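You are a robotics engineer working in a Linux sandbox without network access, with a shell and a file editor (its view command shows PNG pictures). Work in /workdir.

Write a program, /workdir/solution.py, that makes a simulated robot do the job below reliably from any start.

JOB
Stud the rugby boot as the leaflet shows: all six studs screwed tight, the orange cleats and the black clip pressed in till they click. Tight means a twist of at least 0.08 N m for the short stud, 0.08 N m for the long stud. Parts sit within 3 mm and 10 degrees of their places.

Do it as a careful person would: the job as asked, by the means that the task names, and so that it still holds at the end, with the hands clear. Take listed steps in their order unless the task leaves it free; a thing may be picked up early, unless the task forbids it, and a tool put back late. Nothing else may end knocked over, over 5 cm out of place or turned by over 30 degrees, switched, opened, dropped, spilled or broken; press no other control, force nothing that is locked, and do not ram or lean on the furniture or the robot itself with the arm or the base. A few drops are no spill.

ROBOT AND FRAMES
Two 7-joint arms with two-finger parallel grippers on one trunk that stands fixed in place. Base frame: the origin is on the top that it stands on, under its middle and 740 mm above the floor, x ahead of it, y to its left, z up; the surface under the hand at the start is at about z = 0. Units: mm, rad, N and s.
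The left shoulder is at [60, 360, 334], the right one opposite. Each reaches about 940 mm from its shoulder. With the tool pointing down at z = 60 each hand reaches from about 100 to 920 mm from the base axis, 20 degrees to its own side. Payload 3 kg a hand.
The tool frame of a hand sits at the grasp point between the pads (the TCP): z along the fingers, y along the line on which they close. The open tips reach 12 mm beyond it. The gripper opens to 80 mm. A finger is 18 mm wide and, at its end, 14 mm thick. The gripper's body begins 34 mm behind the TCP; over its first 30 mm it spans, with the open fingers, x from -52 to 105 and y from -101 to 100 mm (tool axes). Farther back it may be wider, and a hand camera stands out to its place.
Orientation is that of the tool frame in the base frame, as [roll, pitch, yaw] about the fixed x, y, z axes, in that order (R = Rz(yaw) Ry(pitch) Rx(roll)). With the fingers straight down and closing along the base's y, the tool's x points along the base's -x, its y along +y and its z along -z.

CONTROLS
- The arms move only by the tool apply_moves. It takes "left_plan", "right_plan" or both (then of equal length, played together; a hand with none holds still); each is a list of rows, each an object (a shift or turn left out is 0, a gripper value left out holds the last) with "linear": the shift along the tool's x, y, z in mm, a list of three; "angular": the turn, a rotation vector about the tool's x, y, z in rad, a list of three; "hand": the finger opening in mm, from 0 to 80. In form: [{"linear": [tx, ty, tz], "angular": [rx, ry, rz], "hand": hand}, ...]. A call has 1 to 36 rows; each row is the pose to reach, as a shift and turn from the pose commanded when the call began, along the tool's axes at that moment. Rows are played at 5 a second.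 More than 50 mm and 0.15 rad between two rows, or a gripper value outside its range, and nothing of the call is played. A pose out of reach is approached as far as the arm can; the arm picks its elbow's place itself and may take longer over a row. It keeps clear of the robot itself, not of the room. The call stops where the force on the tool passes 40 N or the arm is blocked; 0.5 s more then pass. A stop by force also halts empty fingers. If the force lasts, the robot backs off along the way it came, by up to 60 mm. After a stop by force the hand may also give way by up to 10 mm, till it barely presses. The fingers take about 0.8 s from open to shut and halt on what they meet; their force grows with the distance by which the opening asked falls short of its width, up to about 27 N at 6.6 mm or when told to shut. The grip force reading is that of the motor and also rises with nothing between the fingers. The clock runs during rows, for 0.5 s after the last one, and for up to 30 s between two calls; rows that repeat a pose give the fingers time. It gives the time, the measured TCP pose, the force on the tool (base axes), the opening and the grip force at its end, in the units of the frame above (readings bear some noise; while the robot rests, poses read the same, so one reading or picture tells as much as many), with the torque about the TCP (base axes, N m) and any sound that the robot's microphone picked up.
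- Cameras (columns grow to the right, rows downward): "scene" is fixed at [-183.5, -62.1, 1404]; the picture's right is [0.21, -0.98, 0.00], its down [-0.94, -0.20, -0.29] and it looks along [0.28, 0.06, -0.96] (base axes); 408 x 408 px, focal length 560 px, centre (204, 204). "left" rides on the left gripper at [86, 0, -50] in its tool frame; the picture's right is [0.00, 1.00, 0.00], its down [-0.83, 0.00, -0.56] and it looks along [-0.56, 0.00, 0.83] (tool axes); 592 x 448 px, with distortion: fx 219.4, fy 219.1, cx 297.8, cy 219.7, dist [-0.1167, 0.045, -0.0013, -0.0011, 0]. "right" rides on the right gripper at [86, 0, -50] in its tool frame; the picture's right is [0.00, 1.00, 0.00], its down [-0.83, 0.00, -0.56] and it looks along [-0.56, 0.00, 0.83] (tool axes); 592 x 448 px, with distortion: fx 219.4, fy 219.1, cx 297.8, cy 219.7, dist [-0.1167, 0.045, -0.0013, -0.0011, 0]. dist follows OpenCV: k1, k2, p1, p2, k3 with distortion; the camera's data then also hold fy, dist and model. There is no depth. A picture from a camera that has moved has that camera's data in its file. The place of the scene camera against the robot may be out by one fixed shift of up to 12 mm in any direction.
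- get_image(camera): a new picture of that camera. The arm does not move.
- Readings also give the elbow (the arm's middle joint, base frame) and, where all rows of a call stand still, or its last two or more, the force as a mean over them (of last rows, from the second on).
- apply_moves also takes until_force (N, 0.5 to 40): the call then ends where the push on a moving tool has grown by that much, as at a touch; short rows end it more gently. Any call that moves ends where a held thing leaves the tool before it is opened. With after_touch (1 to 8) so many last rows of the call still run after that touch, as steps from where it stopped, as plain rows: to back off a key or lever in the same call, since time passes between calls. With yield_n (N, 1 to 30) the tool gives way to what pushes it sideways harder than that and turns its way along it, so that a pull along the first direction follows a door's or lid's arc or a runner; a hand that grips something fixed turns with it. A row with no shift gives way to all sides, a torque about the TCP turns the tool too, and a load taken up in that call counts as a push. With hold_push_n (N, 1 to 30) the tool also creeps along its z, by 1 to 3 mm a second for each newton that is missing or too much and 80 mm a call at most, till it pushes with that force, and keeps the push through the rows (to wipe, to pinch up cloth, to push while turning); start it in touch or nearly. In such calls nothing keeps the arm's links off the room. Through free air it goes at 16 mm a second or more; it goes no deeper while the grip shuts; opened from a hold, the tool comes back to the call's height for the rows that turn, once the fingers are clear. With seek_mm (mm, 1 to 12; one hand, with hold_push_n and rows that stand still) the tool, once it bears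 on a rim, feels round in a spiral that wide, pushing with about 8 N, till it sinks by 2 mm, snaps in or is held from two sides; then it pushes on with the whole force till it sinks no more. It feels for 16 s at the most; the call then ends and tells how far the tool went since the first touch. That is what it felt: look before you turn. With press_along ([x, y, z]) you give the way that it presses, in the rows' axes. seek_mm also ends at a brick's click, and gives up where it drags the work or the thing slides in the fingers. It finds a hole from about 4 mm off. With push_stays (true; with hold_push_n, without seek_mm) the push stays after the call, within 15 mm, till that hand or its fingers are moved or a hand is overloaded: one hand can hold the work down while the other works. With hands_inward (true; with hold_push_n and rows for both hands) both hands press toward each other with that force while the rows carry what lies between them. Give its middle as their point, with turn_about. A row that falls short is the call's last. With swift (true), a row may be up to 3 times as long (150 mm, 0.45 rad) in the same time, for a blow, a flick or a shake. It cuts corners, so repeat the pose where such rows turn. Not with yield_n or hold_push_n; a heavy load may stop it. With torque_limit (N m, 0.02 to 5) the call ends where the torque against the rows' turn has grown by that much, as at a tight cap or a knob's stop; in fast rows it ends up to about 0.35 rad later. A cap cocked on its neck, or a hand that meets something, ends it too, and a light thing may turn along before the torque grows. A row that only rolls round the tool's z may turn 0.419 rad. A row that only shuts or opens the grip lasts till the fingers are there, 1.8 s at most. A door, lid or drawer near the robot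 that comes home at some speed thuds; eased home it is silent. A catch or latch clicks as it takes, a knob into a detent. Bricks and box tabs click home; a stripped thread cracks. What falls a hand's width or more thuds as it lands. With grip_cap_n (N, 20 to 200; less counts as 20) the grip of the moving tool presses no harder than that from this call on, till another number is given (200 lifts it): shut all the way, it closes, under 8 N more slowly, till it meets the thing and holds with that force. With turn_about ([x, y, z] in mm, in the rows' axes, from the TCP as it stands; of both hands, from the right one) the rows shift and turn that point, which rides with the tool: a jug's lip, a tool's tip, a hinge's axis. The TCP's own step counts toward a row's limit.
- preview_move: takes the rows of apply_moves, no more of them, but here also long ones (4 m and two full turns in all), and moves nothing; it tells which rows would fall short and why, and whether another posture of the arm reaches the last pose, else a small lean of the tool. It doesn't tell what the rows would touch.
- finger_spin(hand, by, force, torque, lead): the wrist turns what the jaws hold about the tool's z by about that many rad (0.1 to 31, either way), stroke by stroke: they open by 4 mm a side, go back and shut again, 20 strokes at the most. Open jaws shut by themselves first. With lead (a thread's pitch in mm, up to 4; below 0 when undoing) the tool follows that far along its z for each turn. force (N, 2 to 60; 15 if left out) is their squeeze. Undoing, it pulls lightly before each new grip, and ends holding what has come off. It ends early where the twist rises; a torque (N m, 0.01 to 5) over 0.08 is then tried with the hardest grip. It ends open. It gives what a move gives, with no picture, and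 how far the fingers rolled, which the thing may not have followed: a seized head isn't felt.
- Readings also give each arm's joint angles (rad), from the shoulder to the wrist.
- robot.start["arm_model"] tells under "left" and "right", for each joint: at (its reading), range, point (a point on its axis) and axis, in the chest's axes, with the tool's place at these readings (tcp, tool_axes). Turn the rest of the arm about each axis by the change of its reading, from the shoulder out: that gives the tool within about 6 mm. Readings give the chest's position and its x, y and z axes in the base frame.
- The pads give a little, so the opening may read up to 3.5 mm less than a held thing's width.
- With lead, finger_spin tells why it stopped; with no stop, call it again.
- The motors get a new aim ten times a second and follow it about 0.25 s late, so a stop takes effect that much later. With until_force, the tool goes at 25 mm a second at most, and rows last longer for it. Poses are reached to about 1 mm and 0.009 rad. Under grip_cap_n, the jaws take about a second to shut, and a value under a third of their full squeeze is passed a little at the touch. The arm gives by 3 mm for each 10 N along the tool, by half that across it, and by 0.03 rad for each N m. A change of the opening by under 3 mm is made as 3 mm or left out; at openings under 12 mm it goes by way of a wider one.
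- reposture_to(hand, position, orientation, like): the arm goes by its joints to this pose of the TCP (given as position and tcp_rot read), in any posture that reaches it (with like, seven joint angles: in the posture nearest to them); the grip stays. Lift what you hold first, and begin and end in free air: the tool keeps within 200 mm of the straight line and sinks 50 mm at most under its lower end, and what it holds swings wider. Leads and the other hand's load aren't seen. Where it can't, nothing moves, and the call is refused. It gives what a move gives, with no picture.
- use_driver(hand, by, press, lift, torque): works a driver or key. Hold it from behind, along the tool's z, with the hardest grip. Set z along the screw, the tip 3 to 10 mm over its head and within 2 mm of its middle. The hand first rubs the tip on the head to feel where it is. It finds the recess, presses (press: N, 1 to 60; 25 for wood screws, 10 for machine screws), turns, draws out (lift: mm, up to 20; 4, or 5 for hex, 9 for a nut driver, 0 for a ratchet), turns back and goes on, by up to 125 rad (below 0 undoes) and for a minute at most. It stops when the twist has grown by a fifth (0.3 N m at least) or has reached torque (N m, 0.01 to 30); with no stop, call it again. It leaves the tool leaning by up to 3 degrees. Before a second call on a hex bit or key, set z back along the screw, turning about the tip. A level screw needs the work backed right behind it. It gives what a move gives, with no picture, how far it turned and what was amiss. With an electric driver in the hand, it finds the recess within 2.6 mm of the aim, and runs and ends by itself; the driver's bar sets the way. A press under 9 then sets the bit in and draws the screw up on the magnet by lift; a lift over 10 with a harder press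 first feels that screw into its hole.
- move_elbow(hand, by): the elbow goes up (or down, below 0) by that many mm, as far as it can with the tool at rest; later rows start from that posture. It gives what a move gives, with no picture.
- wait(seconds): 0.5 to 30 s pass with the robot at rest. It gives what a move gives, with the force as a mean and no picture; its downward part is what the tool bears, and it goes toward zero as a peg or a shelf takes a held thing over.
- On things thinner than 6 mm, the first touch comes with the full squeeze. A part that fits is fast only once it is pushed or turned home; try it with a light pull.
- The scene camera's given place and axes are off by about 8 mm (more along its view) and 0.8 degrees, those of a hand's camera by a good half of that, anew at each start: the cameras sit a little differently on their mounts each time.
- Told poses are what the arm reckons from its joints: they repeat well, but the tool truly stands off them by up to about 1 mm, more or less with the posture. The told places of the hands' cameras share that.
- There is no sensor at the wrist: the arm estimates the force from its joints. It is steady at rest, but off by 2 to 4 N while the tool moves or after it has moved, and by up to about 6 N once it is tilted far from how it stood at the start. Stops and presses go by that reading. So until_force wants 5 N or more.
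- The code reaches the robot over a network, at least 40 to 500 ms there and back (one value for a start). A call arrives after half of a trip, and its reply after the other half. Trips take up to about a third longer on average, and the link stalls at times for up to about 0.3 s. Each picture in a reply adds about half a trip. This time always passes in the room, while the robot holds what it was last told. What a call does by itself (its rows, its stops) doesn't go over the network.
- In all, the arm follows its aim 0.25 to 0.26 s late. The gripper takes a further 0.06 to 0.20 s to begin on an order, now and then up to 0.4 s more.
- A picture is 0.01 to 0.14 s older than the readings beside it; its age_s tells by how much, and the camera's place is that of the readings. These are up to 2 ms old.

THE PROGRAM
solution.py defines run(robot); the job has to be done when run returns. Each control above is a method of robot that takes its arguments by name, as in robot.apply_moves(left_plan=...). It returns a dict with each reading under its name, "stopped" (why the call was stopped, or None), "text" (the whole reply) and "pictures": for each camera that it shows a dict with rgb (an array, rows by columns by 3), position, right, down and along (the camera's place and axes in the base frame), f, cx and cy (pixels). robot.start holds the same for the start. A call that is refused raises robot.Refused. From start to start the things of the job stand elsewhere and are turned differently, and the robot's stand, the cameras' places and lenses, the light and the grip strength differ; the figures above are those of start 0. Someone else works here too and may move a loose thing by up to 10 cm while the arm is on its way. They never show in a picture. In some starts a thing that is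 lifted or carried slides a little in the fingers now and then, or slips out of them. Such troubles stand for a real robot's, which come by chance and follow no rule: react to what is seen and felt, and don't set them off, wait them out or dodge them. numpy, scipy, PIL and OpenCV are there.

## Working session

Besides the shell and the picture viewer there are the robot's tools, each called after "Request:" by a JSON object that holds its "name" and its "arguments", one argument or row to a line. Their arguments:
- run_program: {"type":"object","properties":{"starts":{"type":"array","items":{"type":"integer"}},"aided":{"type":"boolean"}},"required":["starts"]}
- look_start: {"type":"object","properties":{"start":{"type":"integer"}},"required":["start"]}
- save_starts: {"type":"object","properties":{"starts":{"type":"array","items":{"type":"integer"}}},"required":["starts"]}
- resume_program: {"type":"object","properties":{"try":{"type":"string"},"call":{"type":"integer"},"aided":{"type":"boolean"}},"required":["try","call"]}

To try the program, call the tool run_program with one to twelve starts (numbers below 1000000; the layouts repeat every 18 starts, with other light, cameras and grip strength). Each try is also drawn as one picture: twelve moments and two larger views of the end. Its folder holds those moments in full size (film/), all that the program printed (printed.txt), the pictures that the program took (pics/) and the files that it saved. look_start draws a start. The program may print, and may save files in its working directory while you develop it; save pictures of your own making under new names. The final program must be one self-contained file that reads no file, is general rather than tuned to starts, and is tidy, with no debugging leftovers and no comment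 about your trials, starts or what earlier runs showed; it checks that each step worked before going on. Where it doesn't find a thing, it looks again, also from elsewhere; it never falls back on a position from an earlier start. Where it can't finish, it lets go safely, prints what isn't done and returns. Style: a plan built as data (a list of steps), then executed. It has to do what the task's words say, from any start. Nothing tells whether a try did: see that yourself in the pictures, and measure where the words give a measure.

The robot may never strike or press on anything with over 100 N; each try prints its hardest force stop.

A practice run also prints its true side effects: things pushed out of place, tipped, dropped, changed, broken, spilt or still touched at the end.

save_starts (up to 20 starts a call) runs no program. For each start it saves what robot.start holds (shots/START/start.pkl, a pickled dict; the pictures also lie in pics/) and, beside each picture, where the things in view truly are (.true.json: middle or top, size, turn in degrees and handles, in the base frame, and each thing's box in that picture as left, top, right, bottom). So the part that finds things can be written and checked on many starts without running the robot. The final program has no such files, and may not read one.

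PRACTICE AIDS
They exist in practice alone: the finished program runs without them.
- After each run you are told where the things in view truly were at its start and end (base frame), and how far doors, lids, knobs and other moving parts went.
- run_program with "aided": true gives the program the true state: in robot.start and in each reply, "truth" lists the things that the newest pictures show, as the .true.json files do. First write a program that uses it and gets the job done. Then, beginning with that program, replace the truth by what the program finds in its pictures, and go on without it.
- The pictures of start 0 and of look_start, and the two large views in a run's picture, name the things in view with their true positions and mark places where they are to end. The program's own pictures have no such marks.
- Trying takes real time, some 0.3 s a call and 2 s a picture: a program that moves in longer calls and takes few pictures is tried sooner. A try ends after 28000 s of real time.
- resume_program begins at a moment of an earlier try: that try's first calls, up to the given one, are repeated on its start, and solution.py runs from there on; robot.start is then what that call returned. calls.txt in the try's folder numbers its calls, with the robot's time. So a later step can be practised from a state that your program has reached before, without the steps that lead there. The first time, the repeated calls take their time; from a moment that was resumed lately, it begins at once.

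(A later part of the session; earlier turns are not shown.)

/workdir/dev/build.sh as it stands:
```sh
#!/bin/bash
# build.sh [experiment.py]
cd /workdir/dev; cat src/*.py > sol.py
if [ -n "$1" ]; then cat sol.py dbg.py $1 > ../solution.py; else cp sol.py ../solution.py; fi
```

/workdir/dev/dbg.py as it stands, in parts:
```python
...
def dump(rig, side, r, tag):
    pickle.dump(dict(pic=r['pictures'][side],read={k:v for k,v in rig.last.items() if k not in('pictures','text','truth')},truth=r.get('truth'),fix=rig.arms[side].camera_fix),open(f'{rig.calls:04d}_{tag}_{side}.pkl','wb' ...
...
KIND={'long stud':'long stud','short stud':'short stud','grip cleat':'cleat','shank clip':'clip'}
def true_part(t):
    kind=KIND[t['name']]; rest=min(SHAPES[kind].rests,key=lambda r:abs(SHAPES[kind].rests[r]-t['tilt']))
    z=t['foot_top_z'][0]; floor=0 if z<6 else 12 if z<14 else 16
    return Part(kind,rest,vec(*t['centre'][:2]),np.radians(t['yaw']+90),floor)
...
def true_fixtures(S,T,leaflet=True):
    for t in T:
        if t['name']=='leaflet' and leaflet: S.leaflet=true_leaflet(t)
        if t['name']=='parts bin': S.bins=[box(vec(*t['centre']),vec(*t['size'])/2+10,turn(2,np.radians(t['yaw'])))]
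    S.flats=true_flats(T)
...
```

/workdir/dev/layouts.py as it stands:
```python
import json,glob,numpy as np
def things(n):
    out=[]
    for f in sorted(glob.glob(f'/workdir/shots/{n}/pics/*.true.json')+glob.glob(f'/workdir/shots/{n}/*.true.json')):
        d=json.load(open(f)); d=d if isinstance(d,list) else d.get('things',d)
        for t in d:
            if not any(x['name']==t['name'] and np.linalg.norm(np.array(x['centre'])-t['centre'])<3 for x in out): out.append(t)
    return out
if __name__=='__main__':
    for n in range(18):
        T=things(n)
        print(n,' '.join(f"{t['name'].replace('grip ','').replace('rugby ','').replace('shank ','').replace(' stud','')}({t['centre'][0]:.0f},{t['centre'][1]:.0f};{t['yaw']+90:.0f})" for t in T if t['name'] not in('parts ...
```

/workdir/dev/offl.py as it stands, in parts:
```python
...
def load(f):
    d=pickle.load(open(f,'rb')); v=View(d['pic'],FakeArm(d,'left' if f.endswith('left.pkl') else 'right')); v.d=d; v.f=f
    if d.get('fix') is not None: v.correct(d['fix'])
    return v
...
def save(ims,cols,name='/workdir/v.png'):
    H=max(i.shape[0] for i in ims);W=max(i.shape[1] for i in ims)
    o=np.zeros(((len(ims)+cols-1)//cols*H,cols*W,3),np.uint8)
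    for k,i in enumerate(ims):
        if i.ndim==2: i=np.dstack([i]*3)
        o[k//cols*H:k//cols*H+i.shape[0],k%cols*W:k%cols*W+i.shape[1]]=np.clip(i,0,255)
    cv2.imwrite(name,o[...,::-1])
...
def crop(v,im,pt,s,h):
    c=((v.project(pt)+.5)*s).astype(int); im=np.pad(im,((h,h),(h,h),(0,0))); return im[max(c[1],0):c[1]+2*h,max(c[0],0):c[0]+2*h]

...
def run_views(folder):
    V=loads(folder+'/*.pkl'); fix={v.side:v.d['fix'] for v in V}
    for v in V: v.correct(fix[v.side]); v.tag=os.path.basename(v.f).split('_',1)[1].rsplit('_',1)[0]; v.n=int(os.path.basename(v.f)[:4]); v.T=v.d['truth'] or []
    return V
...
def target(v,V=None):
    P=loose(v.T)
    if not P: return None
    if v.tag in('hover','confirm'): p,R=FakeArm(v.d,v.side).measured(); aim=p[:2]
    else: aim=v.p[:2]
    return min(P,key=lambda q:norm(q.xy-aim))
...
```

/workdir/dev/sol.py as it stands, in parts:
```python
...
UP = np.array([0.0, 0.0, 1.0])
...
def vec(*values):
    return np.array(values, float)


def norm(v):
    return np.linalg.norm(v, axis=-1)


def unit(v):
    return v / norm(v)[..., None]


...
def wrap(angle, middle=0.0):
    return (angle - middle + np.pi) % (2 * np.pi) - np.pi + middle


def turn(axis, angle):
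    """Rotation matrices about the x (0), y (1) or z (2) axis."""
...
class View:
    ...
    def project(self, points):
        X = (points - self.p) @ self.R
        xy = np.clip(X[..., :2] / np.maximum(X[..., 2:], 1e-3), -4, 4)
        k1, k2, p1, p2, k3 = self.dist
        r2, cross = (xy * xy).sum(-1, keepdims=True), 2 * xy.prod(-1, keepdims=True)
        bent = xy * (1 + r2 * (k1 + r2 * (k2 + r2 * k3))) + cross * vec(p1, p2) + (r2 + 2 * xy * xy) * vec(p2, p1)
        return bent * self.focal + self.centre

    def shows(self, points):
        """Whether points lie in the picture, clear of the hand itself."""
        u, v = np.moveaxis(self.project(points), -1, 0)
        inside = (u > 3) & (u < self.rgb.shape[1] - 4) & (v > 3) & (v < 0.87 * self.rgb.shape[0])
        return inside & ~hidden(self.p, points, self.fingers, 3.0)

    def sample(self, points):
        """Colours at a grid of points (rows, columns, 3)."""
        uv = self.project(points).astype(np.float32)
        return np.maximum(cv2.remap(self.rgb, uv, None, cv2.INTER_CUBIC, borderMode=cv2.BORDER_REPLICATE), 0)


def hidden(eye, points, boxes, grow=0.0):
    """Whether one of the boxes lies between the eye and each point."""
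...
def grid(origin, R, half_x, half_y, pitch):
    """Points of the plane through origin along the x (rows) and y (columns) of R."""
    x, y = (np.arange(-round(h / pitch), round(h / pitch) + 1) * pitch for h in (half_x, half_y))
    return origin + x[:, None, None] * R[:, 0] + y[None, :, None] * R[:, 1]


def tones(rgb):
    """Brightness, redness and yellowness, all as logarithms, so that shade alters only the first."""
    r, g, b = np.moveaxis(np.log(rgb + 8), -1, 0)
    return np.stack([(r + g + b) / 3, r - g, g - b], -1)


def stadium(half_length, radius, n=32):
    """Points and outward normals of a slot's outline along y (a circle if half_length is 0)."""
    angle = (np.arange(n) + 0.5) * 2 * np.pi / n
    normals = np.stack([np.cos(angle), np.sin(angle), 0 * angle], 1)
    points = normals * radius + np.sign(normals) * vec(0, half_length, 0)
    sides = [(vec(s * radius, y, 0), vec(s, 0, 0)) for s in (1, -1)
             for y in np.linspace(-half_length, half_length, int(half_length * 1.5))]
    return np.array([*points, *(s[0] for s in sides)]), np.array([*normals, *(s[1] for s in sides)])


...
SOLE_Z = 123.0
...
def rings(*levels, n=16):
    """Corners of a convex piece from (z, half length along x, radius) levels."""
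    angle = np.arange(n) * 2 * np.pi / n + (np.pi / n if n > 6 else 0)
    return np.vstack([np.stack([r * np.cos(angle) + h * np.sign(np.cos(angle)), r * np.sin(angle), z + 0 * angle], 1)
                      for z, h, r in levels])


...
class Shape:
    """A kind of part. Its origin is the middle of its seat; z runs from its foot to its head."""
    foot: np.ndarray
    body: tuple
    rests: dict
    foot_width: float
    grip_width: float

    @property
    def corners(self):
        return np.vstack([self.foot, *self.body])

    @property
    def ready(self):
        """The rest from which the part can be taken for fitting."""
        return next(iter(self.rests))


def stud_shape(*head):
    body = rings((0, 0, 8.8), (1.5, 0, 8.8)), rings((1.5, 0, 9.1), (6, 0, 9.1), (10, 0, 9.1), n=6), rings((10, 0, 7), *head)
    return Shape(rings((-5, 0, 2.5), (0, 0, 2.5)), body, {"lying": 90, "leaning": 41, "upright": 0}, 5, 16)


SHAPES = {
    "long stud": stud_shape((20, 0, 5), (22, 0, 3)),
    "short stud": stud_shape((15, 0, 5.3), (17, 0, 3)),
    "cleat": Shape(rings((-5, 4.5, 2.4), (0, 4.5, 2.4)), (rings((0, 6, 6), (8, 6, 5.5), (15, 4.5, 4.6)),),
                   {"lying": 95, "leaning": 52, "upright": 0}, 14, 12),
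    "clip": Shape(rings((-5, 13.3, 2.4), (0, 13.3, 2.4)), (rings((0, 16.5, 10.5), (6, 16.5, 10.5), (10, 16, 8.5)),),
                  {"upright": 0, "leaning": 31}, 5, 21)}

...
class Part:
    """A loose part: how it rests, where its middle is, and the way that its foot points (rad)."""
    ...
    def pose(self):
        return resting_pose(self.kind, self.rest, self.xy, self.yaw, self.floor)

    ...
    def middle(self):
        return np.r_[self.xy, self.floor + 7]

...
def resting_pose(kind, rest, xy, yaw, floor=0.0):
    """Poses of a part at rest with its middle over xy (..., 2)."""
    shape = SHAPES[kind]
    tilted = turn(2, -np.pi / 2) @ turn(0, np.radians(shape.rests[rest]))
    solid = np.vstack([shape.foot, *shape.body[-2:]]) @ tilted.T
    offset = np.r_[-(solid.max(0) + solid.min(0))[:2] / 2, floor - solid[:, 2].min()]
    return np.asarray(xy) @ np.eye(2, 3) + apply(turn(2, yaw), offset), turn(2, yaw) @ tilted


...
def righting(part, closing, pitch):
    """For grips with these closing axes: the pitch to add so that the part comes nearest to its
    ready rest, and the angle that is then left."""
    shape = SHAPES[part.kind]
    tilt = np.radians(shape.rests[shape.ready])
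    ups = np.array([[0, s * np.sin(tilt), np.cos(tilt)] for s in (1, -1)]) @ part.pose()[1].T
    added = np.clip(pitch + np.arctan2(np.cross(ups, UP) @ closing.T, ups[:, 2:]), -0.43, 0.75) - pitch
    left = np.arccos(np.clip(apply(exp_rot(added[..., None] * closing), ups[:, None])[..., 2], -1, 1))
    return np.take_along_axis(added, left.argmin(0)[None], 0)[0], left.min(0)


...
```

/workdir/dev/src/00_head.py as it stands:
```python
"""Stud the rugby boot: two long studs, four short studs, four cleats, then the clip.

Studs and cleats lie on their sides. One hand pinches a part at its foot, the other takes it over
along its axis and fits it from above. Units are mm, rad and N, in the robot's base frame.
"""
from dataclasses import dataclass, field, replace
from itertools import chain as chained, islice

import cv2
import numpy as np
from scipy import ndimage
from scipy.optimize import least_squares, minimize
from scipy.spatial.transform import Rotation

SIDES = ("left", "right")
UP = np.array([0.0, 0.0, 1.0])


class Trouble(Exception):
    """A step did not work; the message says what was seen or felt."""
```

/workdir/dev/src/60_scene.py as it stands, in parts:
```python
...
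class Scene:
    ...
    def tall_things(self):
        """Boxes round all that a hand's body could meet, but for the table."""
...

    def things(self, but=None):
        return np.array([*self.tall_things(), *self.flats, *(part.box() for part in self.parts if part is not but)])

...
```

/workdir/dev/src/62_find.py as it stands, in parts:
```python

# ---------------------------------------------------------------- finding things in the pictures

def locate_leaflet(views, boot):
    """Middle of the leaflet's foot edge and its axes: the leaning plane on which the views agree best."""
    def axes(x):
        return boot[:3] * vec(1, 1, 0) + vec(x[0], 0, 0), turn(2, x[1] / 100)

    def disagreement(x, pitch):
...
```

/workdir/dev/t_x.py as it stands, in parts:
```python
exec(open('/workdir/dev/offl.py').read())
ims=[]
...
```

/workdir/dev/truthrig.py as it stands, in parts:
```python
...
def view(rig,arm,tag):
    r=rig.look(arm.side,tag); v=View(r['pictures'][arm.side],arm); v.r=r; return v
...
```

View /workdir/v.png

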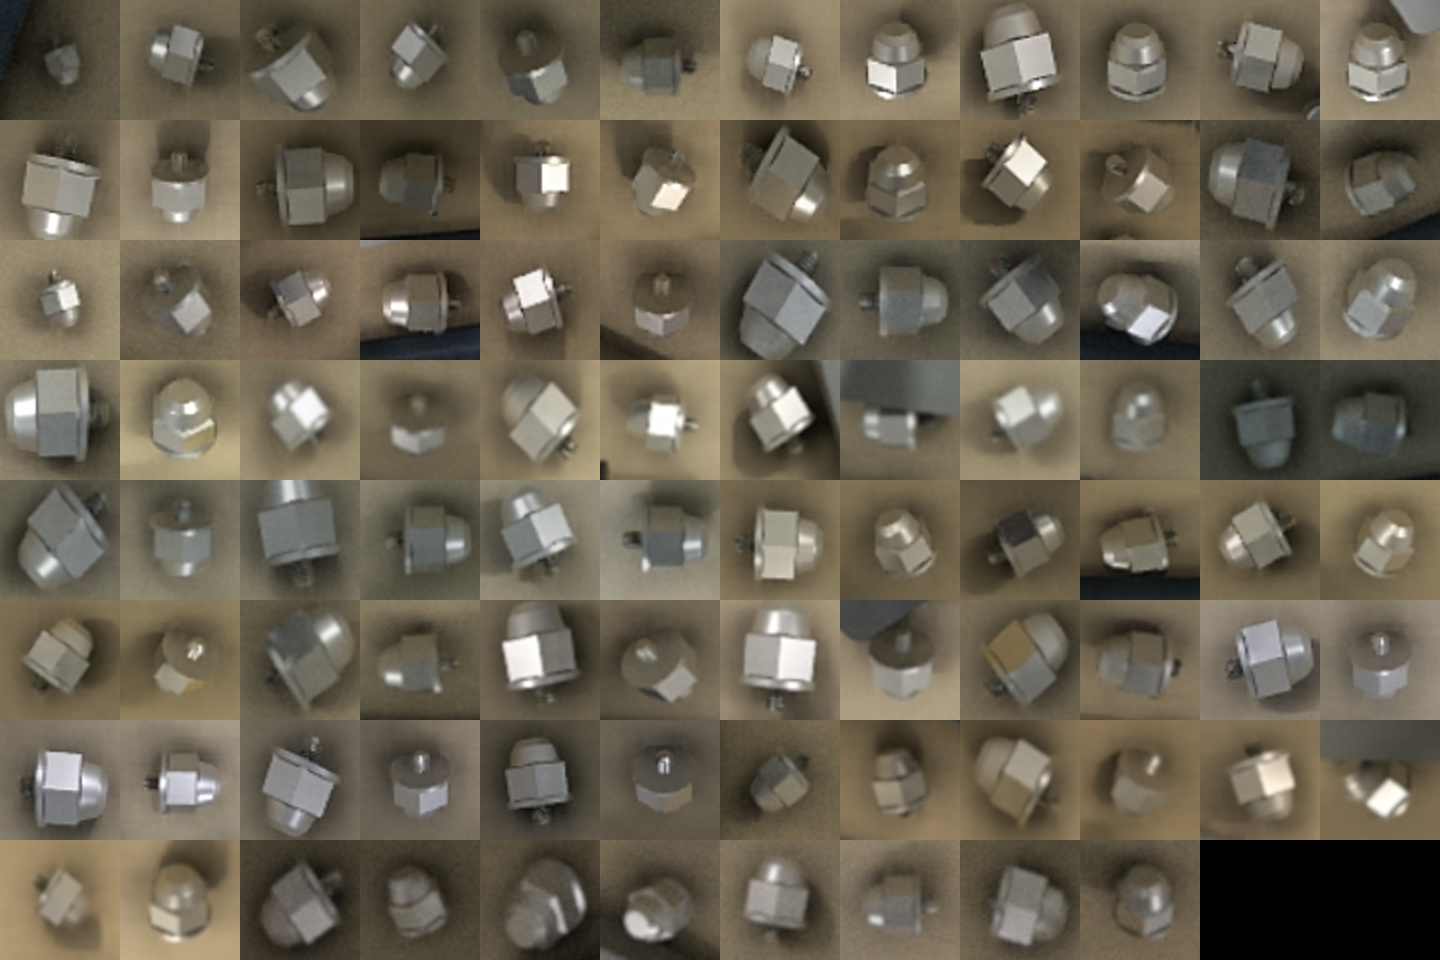

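```bash
cd /workdir/dev; cat > src/63_match.py <<'E'


@cache
def facets(kind):
    """For each convex piece of a part: its middle height, its triangles and their normals."""
    hulls = [ConvexHull(piece) for piece in (SHAPES[kind].foot, *SHAPES[kind].body)]
    return [(hull.points[:, 2].mean(), hull.points[hull.simplices], hull.equations[:, :3]) for hull in hulls]


def sketch(part, eye, half):
    """A part as it would show on the level grid through its middle: normals, and 1 where it has its colour."""
    p, R = part.pose()
    n, centre, local_eye = round(half / FINE), part.middle(), (eye - p) @ R
    image = np.zeros((2 * n + 1, 2 * n + 1, 4), np.float32)
    for z, triangles, normals in sorted(facets(part.kind), key=lambda piece: -abs(piece[0] - local_eye[2])):
        front = ((local_eye - triangles[:, 0]) * normals).sum(1) > 0
        rays = p + triangles[front] @ R.T - eye
        level = eye + rays * (centre[2] - eye[2]) / rays[..., 2:]
        pixels = np.round(16 * ((level - centre)[..., 1::-1] / FINE + n)).astype(np.int32)
        coloured = float(z > 0 or "stud" not in part.kind)
        for triangle, normal in zip(pixels, normals[front]):
            cv2.fillConvexPoly(image, triangle, (*normal, coloured), shift=4)
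    return image


def blurred(image, mm, pitch=FINE):
    return cv2.GaussianBlur(image.astype(np.float32), None, mm / pitch)


def edge_field(image, floor=None):
    """The direction of the edges as doubled angles, about 1 long on a clear edge, however faint."""
    gx, gy = np.gradient(blurred(image, PAR['s']), FINE, axis=(0, 1))
    xx, yy, xy = (gx * gx).sum(-1), (gy * gy).sum(-1), (gx * gy).sum(-1)
    floor = floor or PAR['f'] * np.quantile(xx + yy, 0.4) + PAR['f0']
    return np.dstack([xx - yy, 2 * xy]) / (blurred(xx + yy, PAR['n']) + floor)[..., None]


def likeness(kind, tone, table):
    """From 0 to 1: how much each colour is that of a kind of part rather than that of the table."""
    light, red, yellow = np.moveaxis(tone - table, -1, 0)
    if kind == "long stud":
        return np.clip(np.minimum((red - 0.25) / 0.7, (0.35 * red - yellow) / 0.2), 0, 1)
    if kind == "cleat":
        return np.clip(np.minimum((red - 0.1) / 0.35, (yellow - 0.2 * red + 0.05) / 0.2), 0, 1)
    if kind == "clip":
        return np.clip(np.minimum((-light - 0.3) / 0.6, (0.03 - yellow) / 0.12), 0, 1) * (red < 0.2)
    return np.clip(-yellow / 0.15 + np.maximum(light, 0) * PAR['l'], 0, 1) * (red < 0.2)


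def match_part(view, scene, guess, reach, rests, yaws):
    """The pose near a guess in which a part best explains a view, with its score and its lead over other poses."""
    half = 42 if guess.kind == "clip" else 26
    points = grid(guess.middle(), np.eye(3), half + reach, half + reach, FINE)
    tone = tones(view.sample(points))
    shown = view.shows(points) & ~hidden(view.p, points, scene.solids())
    bare = shown & ~hidden(view.p, points + (points - view.p) * 0.3, scene.solids())
    table = np.median(tone[bare if bare.mean() > 0.2 else ...], 0)
    colour = likeness(guess.kind, tone, table) - 0.4
    seen = np.dstack([edge_field(tone * vec(1, PAR['c'], PAR['c'])) * shown[..., None],
                      colour * (bare if guess.kind in ("clip", "short stud") else shown)]).astype(np.float32)

    def tried(part):
        image = sketch(part, view.p, half)
        edges, fill = edge_field(image * vec(1, 1, 1, 0.5), PAR['t']), image[..., 3:]
        weight = PAR['w'][part.kind]
        pattern = np.dstack([edges / norm(edges).sum() ** 0.5 / 30, weight * fill / 2000]).astype(np.float32)
        score = cv2.matchTemplate(seen, pattern, cv2.TM_CCORR)
        i, j = np.unravel_index(score.argmax(), score.shape)
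        return score[i, j], replace(part, xy=guess.xy + vec(i, j) * FINE - reach)

    found = sorted((tried(replace(guess, rest=rest, yaw=yaw)) for rest in rests for yaw in yaws), key=lambda f: -f[0])
    best = found[0][1]
    for step in (0.09, 0.03):
        score, best = max((tried(replace(best, yaw=best.yaw + k * step)) for k in range(-2, 3)), key=lambda f: f[0])
    rivals = [s for s, part in found if not alike(part, best)]
    return best, score, found[0][0] - max(rivals, default=0)


def alike(a, b):
    """Whether two parts rest the same way, near enough."""
    period = 2 if a.rest == "upright" else 1
    return a.rest == b.rest and (abs(wrap(period * (a.yaw - b.yaw))) < 0.6 or period == 2 and "stud" in a.kind)
E
python - <<'E'
def sub(f,a,b):
    s=open(f).read(); assert a in s,(f,a); open(f,'w').write(s.replace(a,b))
sub('src/00_head.py','from itertools','from functools import cache\nfrom itertools')
sub('src/00_head.py','from scipy.spatial.transform','from scipy.spatial import ConvexHull\nfrom scipy.spatial.transform')
sub('src/62_find.py','pictures\n\n','pictures\n\nFINE = 0.4\nPAR=dict(s=0.5,f=4,f0=1e-4,n=1.2,l=1.5,c=1.0,t=0.05,w={"long stud":1,"cleat":1,"clip":0.6,"short stud":0.5})\n\n\n')
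sub('src/60_scene.py','''    def things(self''','''    def solids(self):
        return np.array([*self.tall_things(), *self.flats])

    def things(self''')
sub('src/60_scene.py','[*self.tall_things(), *self.flats, *(part','[*self.solids(), *(part')
E
./build.sh
cat > mkset.py <<'E'
exec(open('/workdir/dev/offl.py').read())
out=[]
for folder in sys.argv[1:]:
  for f in sorted(glob.glob('/workdir/runs/'+folder)):
    V=run_views(os.path.basename(f)); T={}
    for v in V:
        for t in v.T: T[t['name']]=t
        if v.tag in('close','hover','inspect','confirm'):
            p=target(v)
            if p and norm(p.xy-v.p[:2])<130: out.append((v.f,v.tag,dict(vars(p)),[t for k,t in T.items() if k not in KIND]))
pickle.dump(out,open('set.pkl','wb')); print(len(out))
E
python mkset.py '020_*'
cat > t_match.py <<'E'
exec(open('/workdir/dev/offl.py').read())
cv2.setNumThreads(1)
from multiprocessing import Pool
SET=pickle.load(open('set.pkl','rb'))
def scene_of(T):
    S=Scene(); B=[t for t in T if 'boot' in t['name']][0]['centre']; S.boot=vec(B[0],B[1],SOLE_Z,0,0,0); S.jig=S.boot.copy(); true_fixtures(S,T); return S
def one(k):
    f,tag,p,T=SET[k]; v=load(f); p=Part(**p); S=scene_of(T); rng=np.random.default_rng(k)
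    if tag in('close','inspect'):
        g=replace(p,xy=p.xy+rng.uniform(-4,4,2)); q,s,lead=match_part(v,S,g,8,SHAPES[p.kind].rests,np.radians(np.arange(0,360,15)))
    else:
        g=replace(p,xy=p.xy+rng.uniform(-1,1,2),yaw=p.yaw+rng.uniform(-.05,.05)); q,s,lead=match_part(v,S,g,4,[p.rest],[g.yaw])
    per=2 if p.rest=='upright' else 1; e=np.degrees(wrap(per*(q.yaw-p.yaw))/per); d=turn(2,-p.yaw)[:2,:2]@(q.xy-p.xy)
    im=cv2.resize(v.rgb,None,fx=2,fy=2,interpolation=cv2.INTER_CUBIC).clip(0,255).astype(np.uint8); P,R=q.pose()
    raw=crop(v,im.copy(),p.middle(),2,70)
    for piece in (SHAPES[p.kind].foot,*SHAPES[p.kind].body):
        cv2.polylines(im,[cv2.convexHull((((v.project(P+piece@R.T)+.5)*2-.5)*16).astype(np.int32))],True,(0,255,0),1,cv2.LINE_AA,4)
    c=np.ascontiguousarray(np.hstack([raw,crop(v,im,p.middle(),2,70)])); cv2.putText(c,f'{k} {tag[0]} {q.rest[:3]} e{e:.0f} {d[0]:.1f},{d[1]:.1f} s{s:.2f} l{lead:.2f}',(0,10),0,0.4,(255,255,0))
    return dict(k=k,kind=p.kind,tag=tag,ok=q.rest==p.rest,e=e,d=d,s=s,lead=lead,im=c,dw=q.xy-p.xy)
def test(kinds,tags,show=True):
    K=[k for k,s in enumerate(SET) if s[2]['kind'] in kinds and s[1] in tags]
    with Pool(2) as pool: Rs=pool.map(one,K)
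    bad=[]
    for kind in kinds:
        for tag in tags:
            r=[x for x in Rs if x['kind']==kind and x['tag']==tag]; g=[x for x in r if x['ok'] and abs(x['e'])<12 and norm(x['d'])<3.2]; b=[x for x in r if not any(x is y for y in g)]; bad+=b
            if g: print(kind,tag,len(g),'/',len(r),'yaw sd %.1f'%np.std([x['e'] for x in g]),'d',np.mean([x['d'] for x in g],0),np.std([x['d'] for x in g],0),'score',np.quantile([x['s'] for x in g],[0,.1,.5]),'lead',np.quantile([x['lead'] for x in g],[0,.1,.5]),'bad',[(x['k'],round(float(x['s']),2),round(float(x['lead']),2)) for x in b][:6])
    if show: save([x['im'] for x in bad+Rs[::7]][:36],6)
    return Rs
if __name__=='__main__':
    t=time.time(); test(list(SHAPES),['close','hover']); print(time.time()-t)
E
python t_match.py
```

```text
258
long stud close 25 / 25 yaw sd 3.4 d [-0.96 -0.12] [1.12 0.92] score [1.18 1.24 1.37] lead [0.03 0.11 0.19] bad []
long stud hover 24 / 25 yaw sd 1.3 d [-0.69  0.19] [1.51 0.94] score [0.62 1.5  1.9 ] lead [0.62 1.48 1.82] bad [(48, 2.5, 2.45)]
short stud close 37 / 47 yaw sd 1.4 d [-0.44 -0.08] [0.95 1.22] score [0.84 0.88 0.97] lead [0.02 0.04 0.09] bad [(7, 0.73, 0.03), (73, 0.72, 0.0), (120, 0.81, 0.01), (126, 0.81, 0.02), (208, 0.97, 0.06), (210, 0.9, 0.04)]
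short stud hover 45 / 46 yaw sd 3.8 d [-0.44 -0.26] [0.87 1.12] score [0.65 0.81 0.99] lead [0.52 0.77 0.94] bad [(121, 0.71, 0.67)]
cleat close 29 / 47 yaw sd 1.2 d [0.06 0.05] [1.05 1.04] score [1.75 1.86 2.03] lead [0.01 0.03 0.08] bad [(2, 1.92, 0.02), (25, 1.66, 0.03), (53, 2.06, 0.07), (65, 1.97, 0.02), (67, 2.04, 0.04), (89, 2.07, 0.05)]
cleat hover 42 / 45 yaw sd 2.0 d [-0.32  0.27] [1.07 1.1 ] score [1.51 1.88 2.13] lead [1.51 1.85 2.1 ] bad [(5, 2.34, 2.36), (90, 3.04, 2.9), (201, 2.04, 2.0)]
clip close 6 / 12 yaw sd 0.4 d [-0.32 -0.68] [0.82 1.1 ] score [2.8  2.95 3.19] lead [0.01 0.02 0.05] bad [(29, 3.23, 0.03), (63, 3.02, 0.0), (155, 2.83, 0.05), (194, 3.1, 0.19), (224, 2.95, 0.03), (236, 2.7, 0.0)]
clip hover 10 / 11 yaw sd 1.4 d [0.02 0.15] [0.88 1.14] score [2.18 2.58 2.91] lead [2.11 2.41 2.8 ] bad [(52, 3.42, 3.23)]
99.70046329498291
```

View /workdir/v.png

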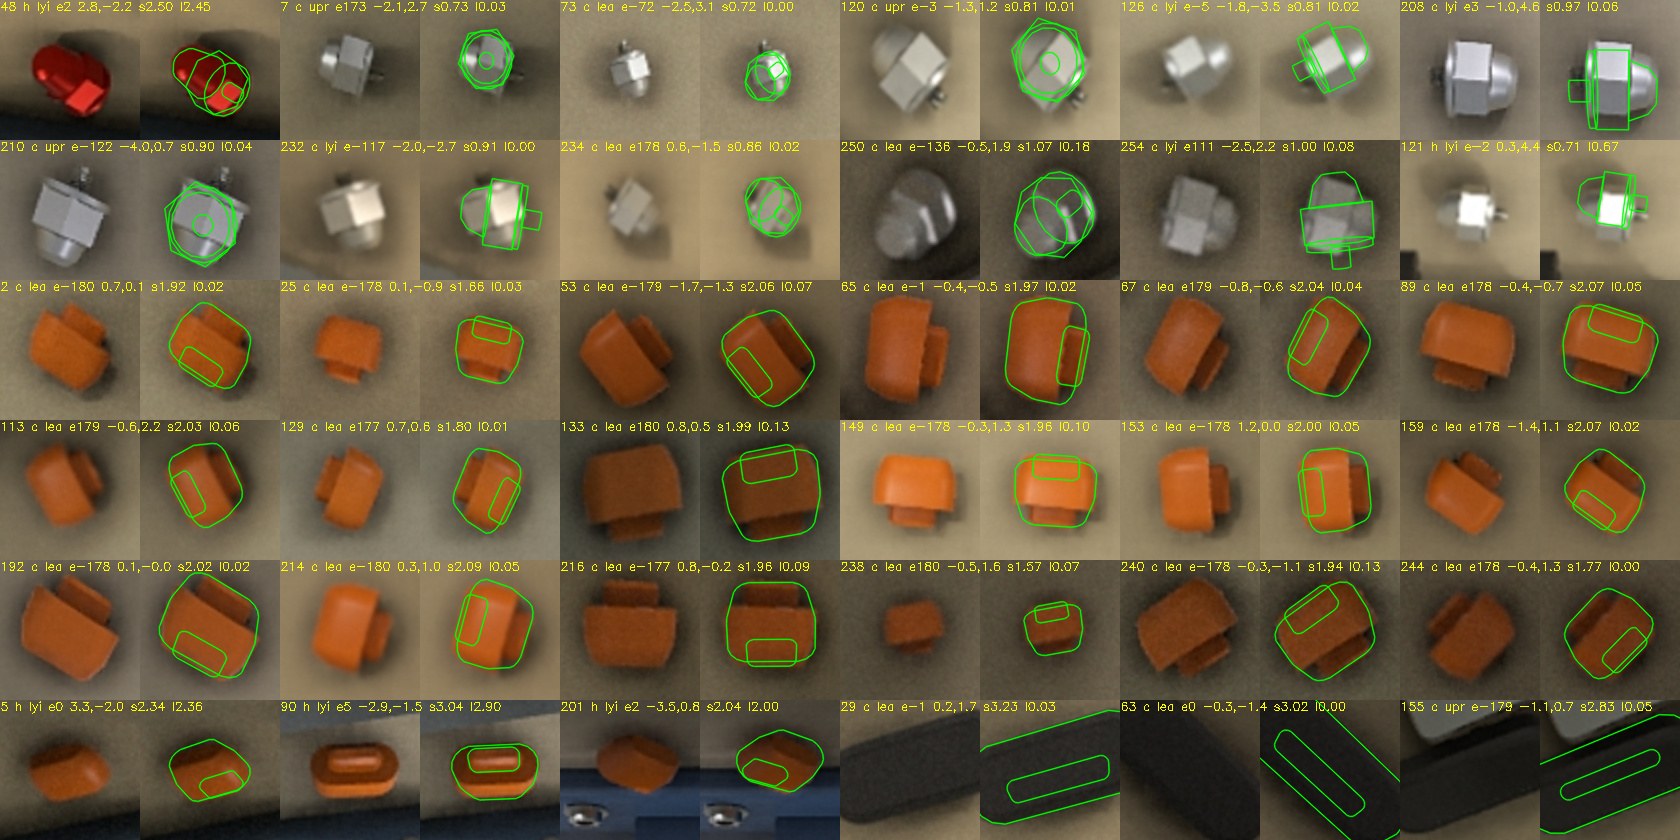

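```bash
cd /workdir/dev; cat > t_x.py <<'E'
exec(open('t_match.py').read().split("if __name__")[0])
def mean(kind):
    acc=[]; edg=[]
    for k,(f,tag,p,T) in enumerate(SET):
        p=Part(**p)
        if p.kind!=kind or tag!='close' or p.rest!=SHAPES[kind].ready: continue
        v=load(f)
        if norm(v.p[:2]-p.xy)>8 or v.p[2]>170: continue
        q,s,_=match_part(v,scene_of(T),p,2.4,[p.rest],[p.yaw]); P,R=q.pose()
        o=P*vec(1,1,0)+UP*q.middle()[2]
        if kind!='clip': o[2]=P[2]
        else: o[2]=8
        pts=grid(o,turn(2,q.yaw),28 if kind!='clip' else 28,28,0.1); im=v.sample(pts); im=im/np.median(im,(0,1))*vec(150,135,110); acc.append(im)
        g=np.gradient(cv2.GaussianBlur(tones(im).astype(np.float32),None,3),axis=(0,1)); e=np.sqrt((g[0]**2+g[1]**2).sum(-1)); edg.append(e/np.quantile(e,.99))
    out=[]
    for im in (np.mean(acc,0),np.dstack([np.mean(edg,0)*255]*3)):
        im=np.ascontiguousarray(im.clip(0,255).astype(np.uint8))
        for t in range(-25,26,5):
            for u in range(-25,26,5): cv2.circle(im,(280+t*10,280+u*10),1 if t and u else 2,(0,255,255),-1)
        out.append(im[30:-30] if 1 else im)
    print(kind,len(acc)); return out
with Pool(2) as pool: r=pool.map(mean,list(SHAPES))
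save([x[0][:,60:-60] if i<3 else x[0] for i,x in enumerate(r)]+[x[1][:,60:-60] if i<3 else x[1] for i,x in enumerate(r)],4)
E
python t_x.py
```

```text
short stud 33
clip 7
```

View /workdir/v.png

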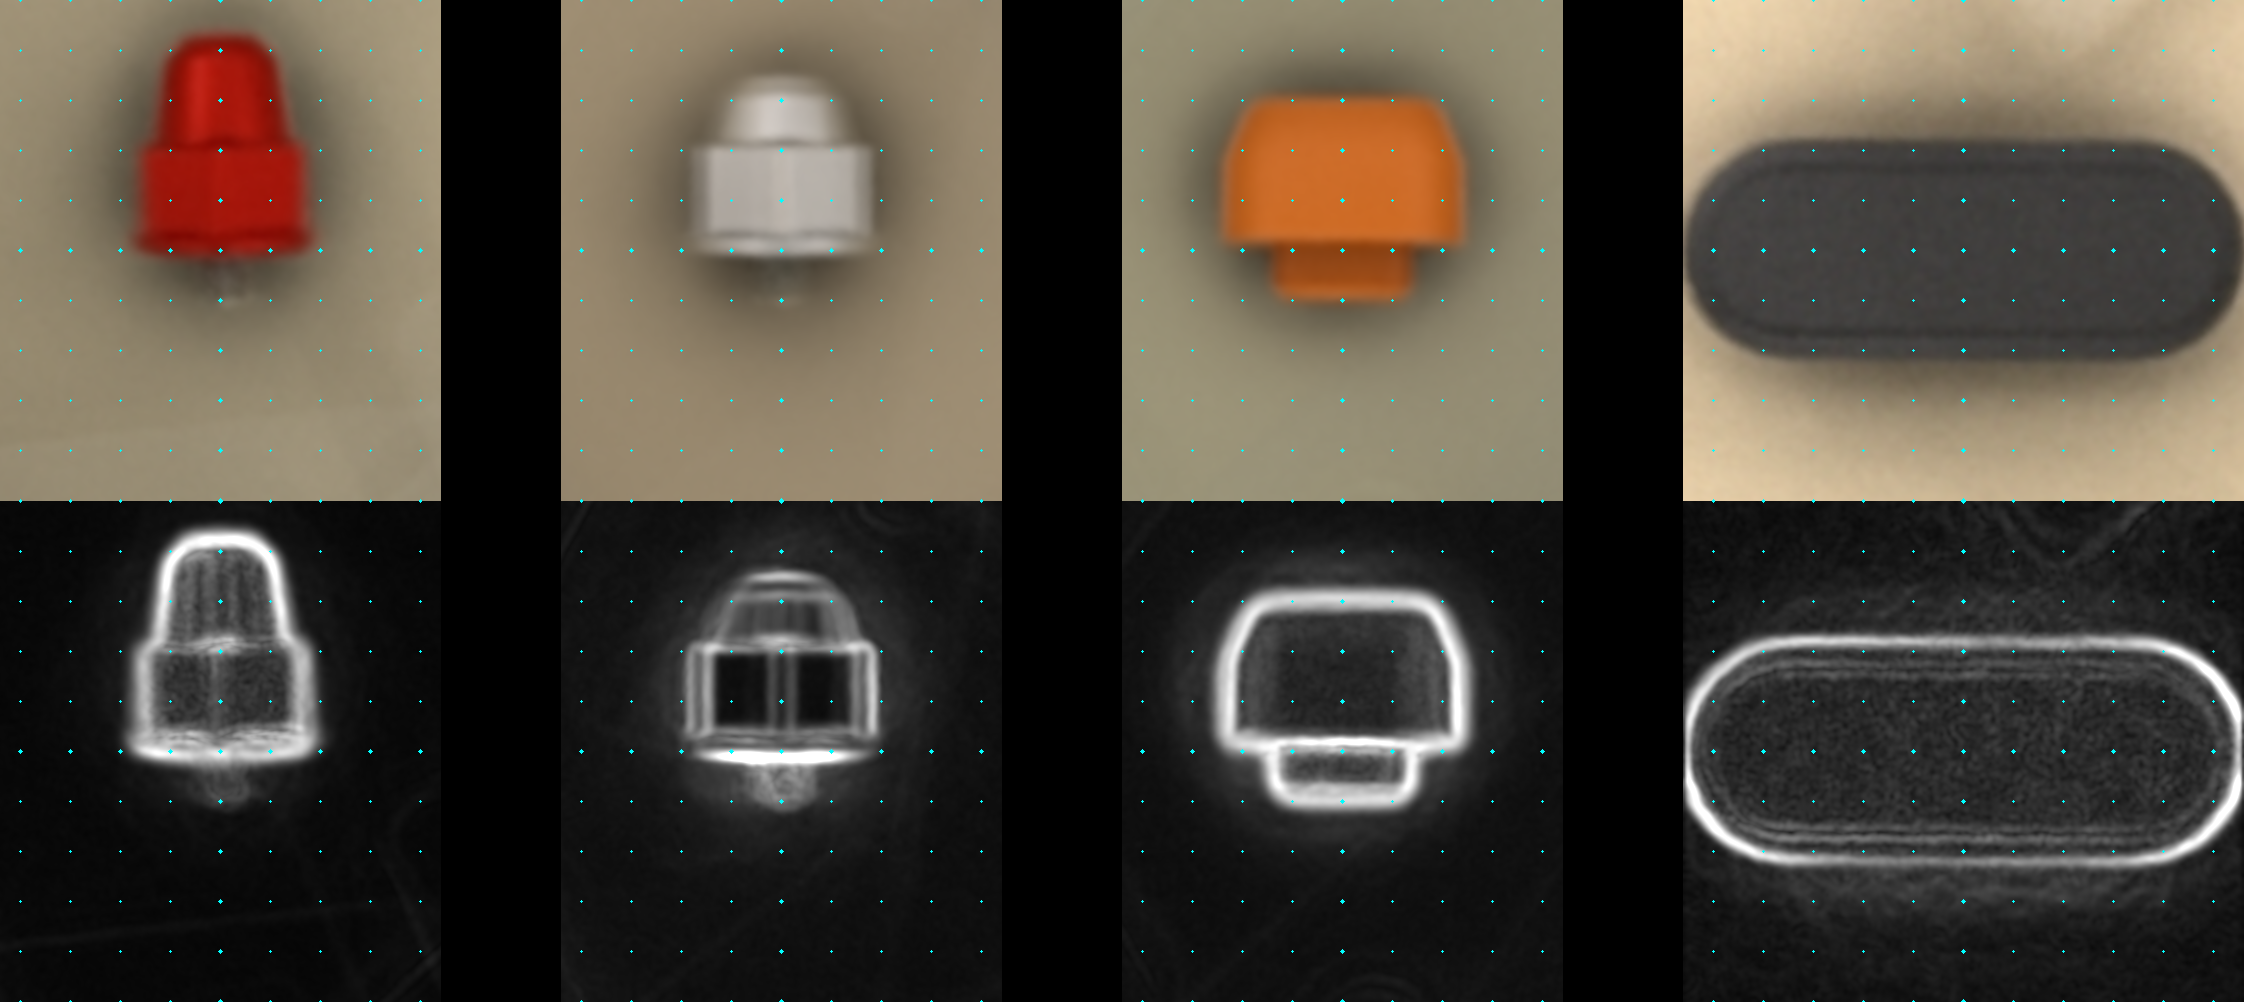

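```bash
cd /workdir/dev; python - <<'E'
exec(open('offl.py').read())
for k,s in SHAPES.items():
    for r in s.rests: print(k,r,resting_pose(k,r,vec(0,0),0.0)[0])
E
cat > sub.py <<'E'
def sub(f,a,b,count=1):
    f=f if '.' in f else [x for x in __import__('glob').glob(f'/workdir/dev/src/{f}*')][0]
    s=open(f).read(); assert a in s,(f,a); open(f,'w').write(s.replace(a,b) if count==0 else s.replace(a,b,count))
E
python - <<'E'
from sub import sub
sub('50','np.arange(n) * 2 * np.pi / n + (np.pi / n if n > 6 else 0)','(np.arange(n) + 0.5) * 2 * np.pi / n')
sub('50','''    """A kind of part. Its origin is the middle of its seat; z runs from its foot to its head."""''','''    """A kind of part. Its origin is the middle of its seat; z runs from its foot to its head.

    rests gives the ways in which it can lie, each as its tilt (degrees) and the height of its origin.
    """''')
sub('50','''    return Shape(rings((-5, 0, 2.5), (0, 0, 2.5)), body, {"lying": 90, "leaning": 41, "upright": 0}, 5, 16)''','''    rests = {"lying": (90, 8.0), "leaning": (41, 5.6), "upright": (0, 5.0)}
    return Shape(rings((-5, 0, 2.5), (0, 0, 2.5)), body, rests, 5, 16)''')
sub('50','{"lying": 95, "leaning": 52, "upright": 0}','{"lying": (95, 6.1), "leaning": (52, 4.9), "upright": (0, 5.0)}')
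sub('50','{"upright": 0, "leaning": 31}','{"upright": (0, 5.0), "leaning": (31, 5.5)}')
sub('50','''    shape = SHAPES[kind]
    tilted = turn(2, -np.pi / 2) @ turn(0, np.radians(shape.rests[rest]))
    solid = np.vstack([shape.foot, *shape.body[-2:]]) @ tilted.T
    offset = np.r_[-(solid.max(0) + solid.min(0))[:2] / 2, floor - solid[:, 2].min()]
''','''    tilt, height = SHAPES[kind].rests[rest]
    tilted = turn(2, -np.pi / 2) @ turn(0, np.radians(tilt))
    corners = SHAPES[kind].corners @ tilted.T
    offset = np.r_[-(corners.max(0) + corners.min(0))[:2] / 2, floor + height]
''')
sub('65','np.radians(shape.rests[shape.ready])','np.radians(shape.rests[shape.ready][0])')
sub('dbg.py','abs(SHAPES[kind].rests[r]-','abs(SHAPES[kind].rests[r][0]-')
sub('63','''        coloured = float(z > 0 or "stud" not in part.kind)
        for triangle, normal in zip(pixels, normals[front]):
            cv2.fillConvexPoly(image, triangle, (*normal, coloured), shift=4)
''','''        normals, sight = normals[front] @ R.T, unit(centre - eye)
        mirrored = np.clip(PAR['m0'] + PAR['m1']*(sight[2] - 2 * (normals @ sight) * normals[:, 2]), 0, 1)
        colours = np.where(part.kind == "short stud", mirrored, 1.0) * (z > 0 or "stud" not in part.kind)
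        for triangle, normal, colour in zip(pixels, normals, colours):
            cv2.fillConvexPoly(image, triangle, (*normal, colour), shift=4)
''')
s=open('src/63_match.py').read()
a=s.index('def likeness'); b=s.index('def match_part')
s=s[:a]+'''def likeness(kind, rgb, table):
    """About 0 on the bare table, lit or shaded, and about 1 where a kind of part shows its colour."""
    r, g, b = np.moveaxis((rgb + 4) / (table + 4), -1, 0)
    grey = (r + g + b) / 3
    if kind == "long stud":
        return (r - g - 2.5 * np.maximum(g - b, 0)) / grey / 1.7
    if kind == "cleat":
        return np.minimum((r - b) / 1.3, (g - b) / 0.35) / grey
    if kind == "clip":
        return np.minimum((1 - grey) / 0.7, 1 + 2 * (b - r) / grey) * (b > r - 0.1)
    return ((b - r) / grey / 0.3 + np.maximum(grey - 1, 0) * PAR['l']) * (r < 1.25 * g)


'''+s[b:]
open('src/63_match.py','w').write(s)
sub('63','''    tone = tones(view.sample(points))
''','''    rgb = view.sample(points)
''')
sub('63','''    table = np.median(tone[bare if bare.mean() > 0.2 else ...], 0)
    colour = likeness(guess.kind, tone, table) - 0.4
    seen = np.dstack([edge_field(tone * vec(1, PAR['c'], PAR['c'])) * shown[..., None],
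                      colour * (bare if guess.kind in ("clip", "short stud") else shown)]).astype(np.float32)
''','''    bare = bare if bare.mean() > 0.2 else shown
    counted = bare if guess.kind in ("clip", "short stud") else shown
    colour = blurred(likeness(guess.kind, rgb, np.median(rgb[bare], 0)) * counted, 0.4)
    colour = np.clip(colour / max(np.sort(colour, None)[-400], 0.5), 0, 1)
    seen = np.dstack([edge_field(tones(rgb) * vec(1, PAR['c'], PAR['c'])) * shown[..., None],
                      colour * counted + 0.5 * ~counted]).astype(np.float32)
''')
sub('63','''        edges, fill = edge_field(image * vec(1, 1, 1, 0.5), PAR['t']), image[..., 3:]
''','''        edges, fill = edge_field(image * vec(1, 1, 1, 0.5), PAR['t']), blurred(image[..., 3], 0.6)
''')
sub('63','''        score = cv2.matchTemplate(seen, pattern, cv2.TM_CCORR)
''','''        score = cv2.matchTemplate(seen, pattern, cv2.TM_CCORR) - weight * (fill * fill).sum() / 4000
        score -= PAR['prior'] * (part.rest != SHAPES[part.kind].ready)
''')
sub('62','PAR=dict(','PAR=dict(m0=0.6,m1=0.7,prior=0.0,')
sub('62','''w={"long stud":1,"cleat":1,"clip":0.6,"short stud":0.5}''','''w={"long stud":1,"cleat":1,"clip":0.6,"short stud":1}''')
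E
./build.sh; python t_match.py
```

```text
long stud lying [8.5  0.   7.88]
long stud leaning [5.85 0.   5.38]
long stud upright [-0.  0.  5.]
short stud lying [6.   0.   7.88]
short stud leaning [4.32 0.   5.38]
short stud upright [-0.  0.  5.]
cleat lying [5.08 0.   6.07]
cleat leaning [4.6  0.   4.93]
cleat upright [0. 0. 5.]
clip upright [-0.  0.  5.]
clip leaning [1.73 0.   5.5 ]
long stud close 25 / 25 yaw sd 1.0 d [-0.97  0.09] [1.13 0.83] score [1.32 1.38 1.56] lead [0.14 0.23 0.42] bad []
long stud hover 25 / 25 yaw sd 1.3 d [-0.85  0.1 ] [1.43 0.96] score [0.62 1.49 1.87] lead [0.61 1.45 1.85] bad []
short stud close 46 / 47 yaw sd 1.0 d [-0.48 -0.06] [0.93 0.84] score [1.16 1.29 1.47] lead [0.18 0.26 0.39] bad [(250, 1.3, 0.45)]
short stud hover 45 / 46 yaw sd 1.7 d [-0.58 -0.19] [0.85 0.9 ] score [1.   1.14 1.41] lead [1.   1.09 1.36] bad [(251, 0.48, 0.41)]
cleat close 29 / 47 yaw sd 1.4 d [0.06 0.06] [1.04 1.06] score [1.52 1.61 1.79] lead [0.   0.02 0.09] bad [(2, 1.68, 0.03), (25, 1.42, 0.02), (53, 1.82, 0.07), (65, 1.69, 0.01), (67, 1.76, 0.04), (89, 1.84, 0.05)]
cleat hover 43 / 45 yaw sd 2.1 d [-0.44  0.23] [1.11 1.1 ] score [1.14 1.51 1.75] lead [1.14 1.49 1.75] bad [(5, 1.81, 1.86), (201, 1.52, 1.46)]
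clip close 7 / 12 yaw sd 0.5 d [-0.39 -0.26] [0.64 0.82] score [2.33 2.52 2.83] lead [0.   0.   0.03] bad [(29, 3.0, 0.04), (51, 2.92, 0.01), (155, 2.33, 0.04), (194, 2.92, 0.16), (224, 2.69, 0.06)]
clip hover 10 / 11 yaw sd 1.4 d [0.05 0.12] [0.91 1.11] score [2.34 2.44 2.7 ] lead [2.26 2.39 2.67] bad [(52, 3.38, 3.19)]
97.8061728477478
```

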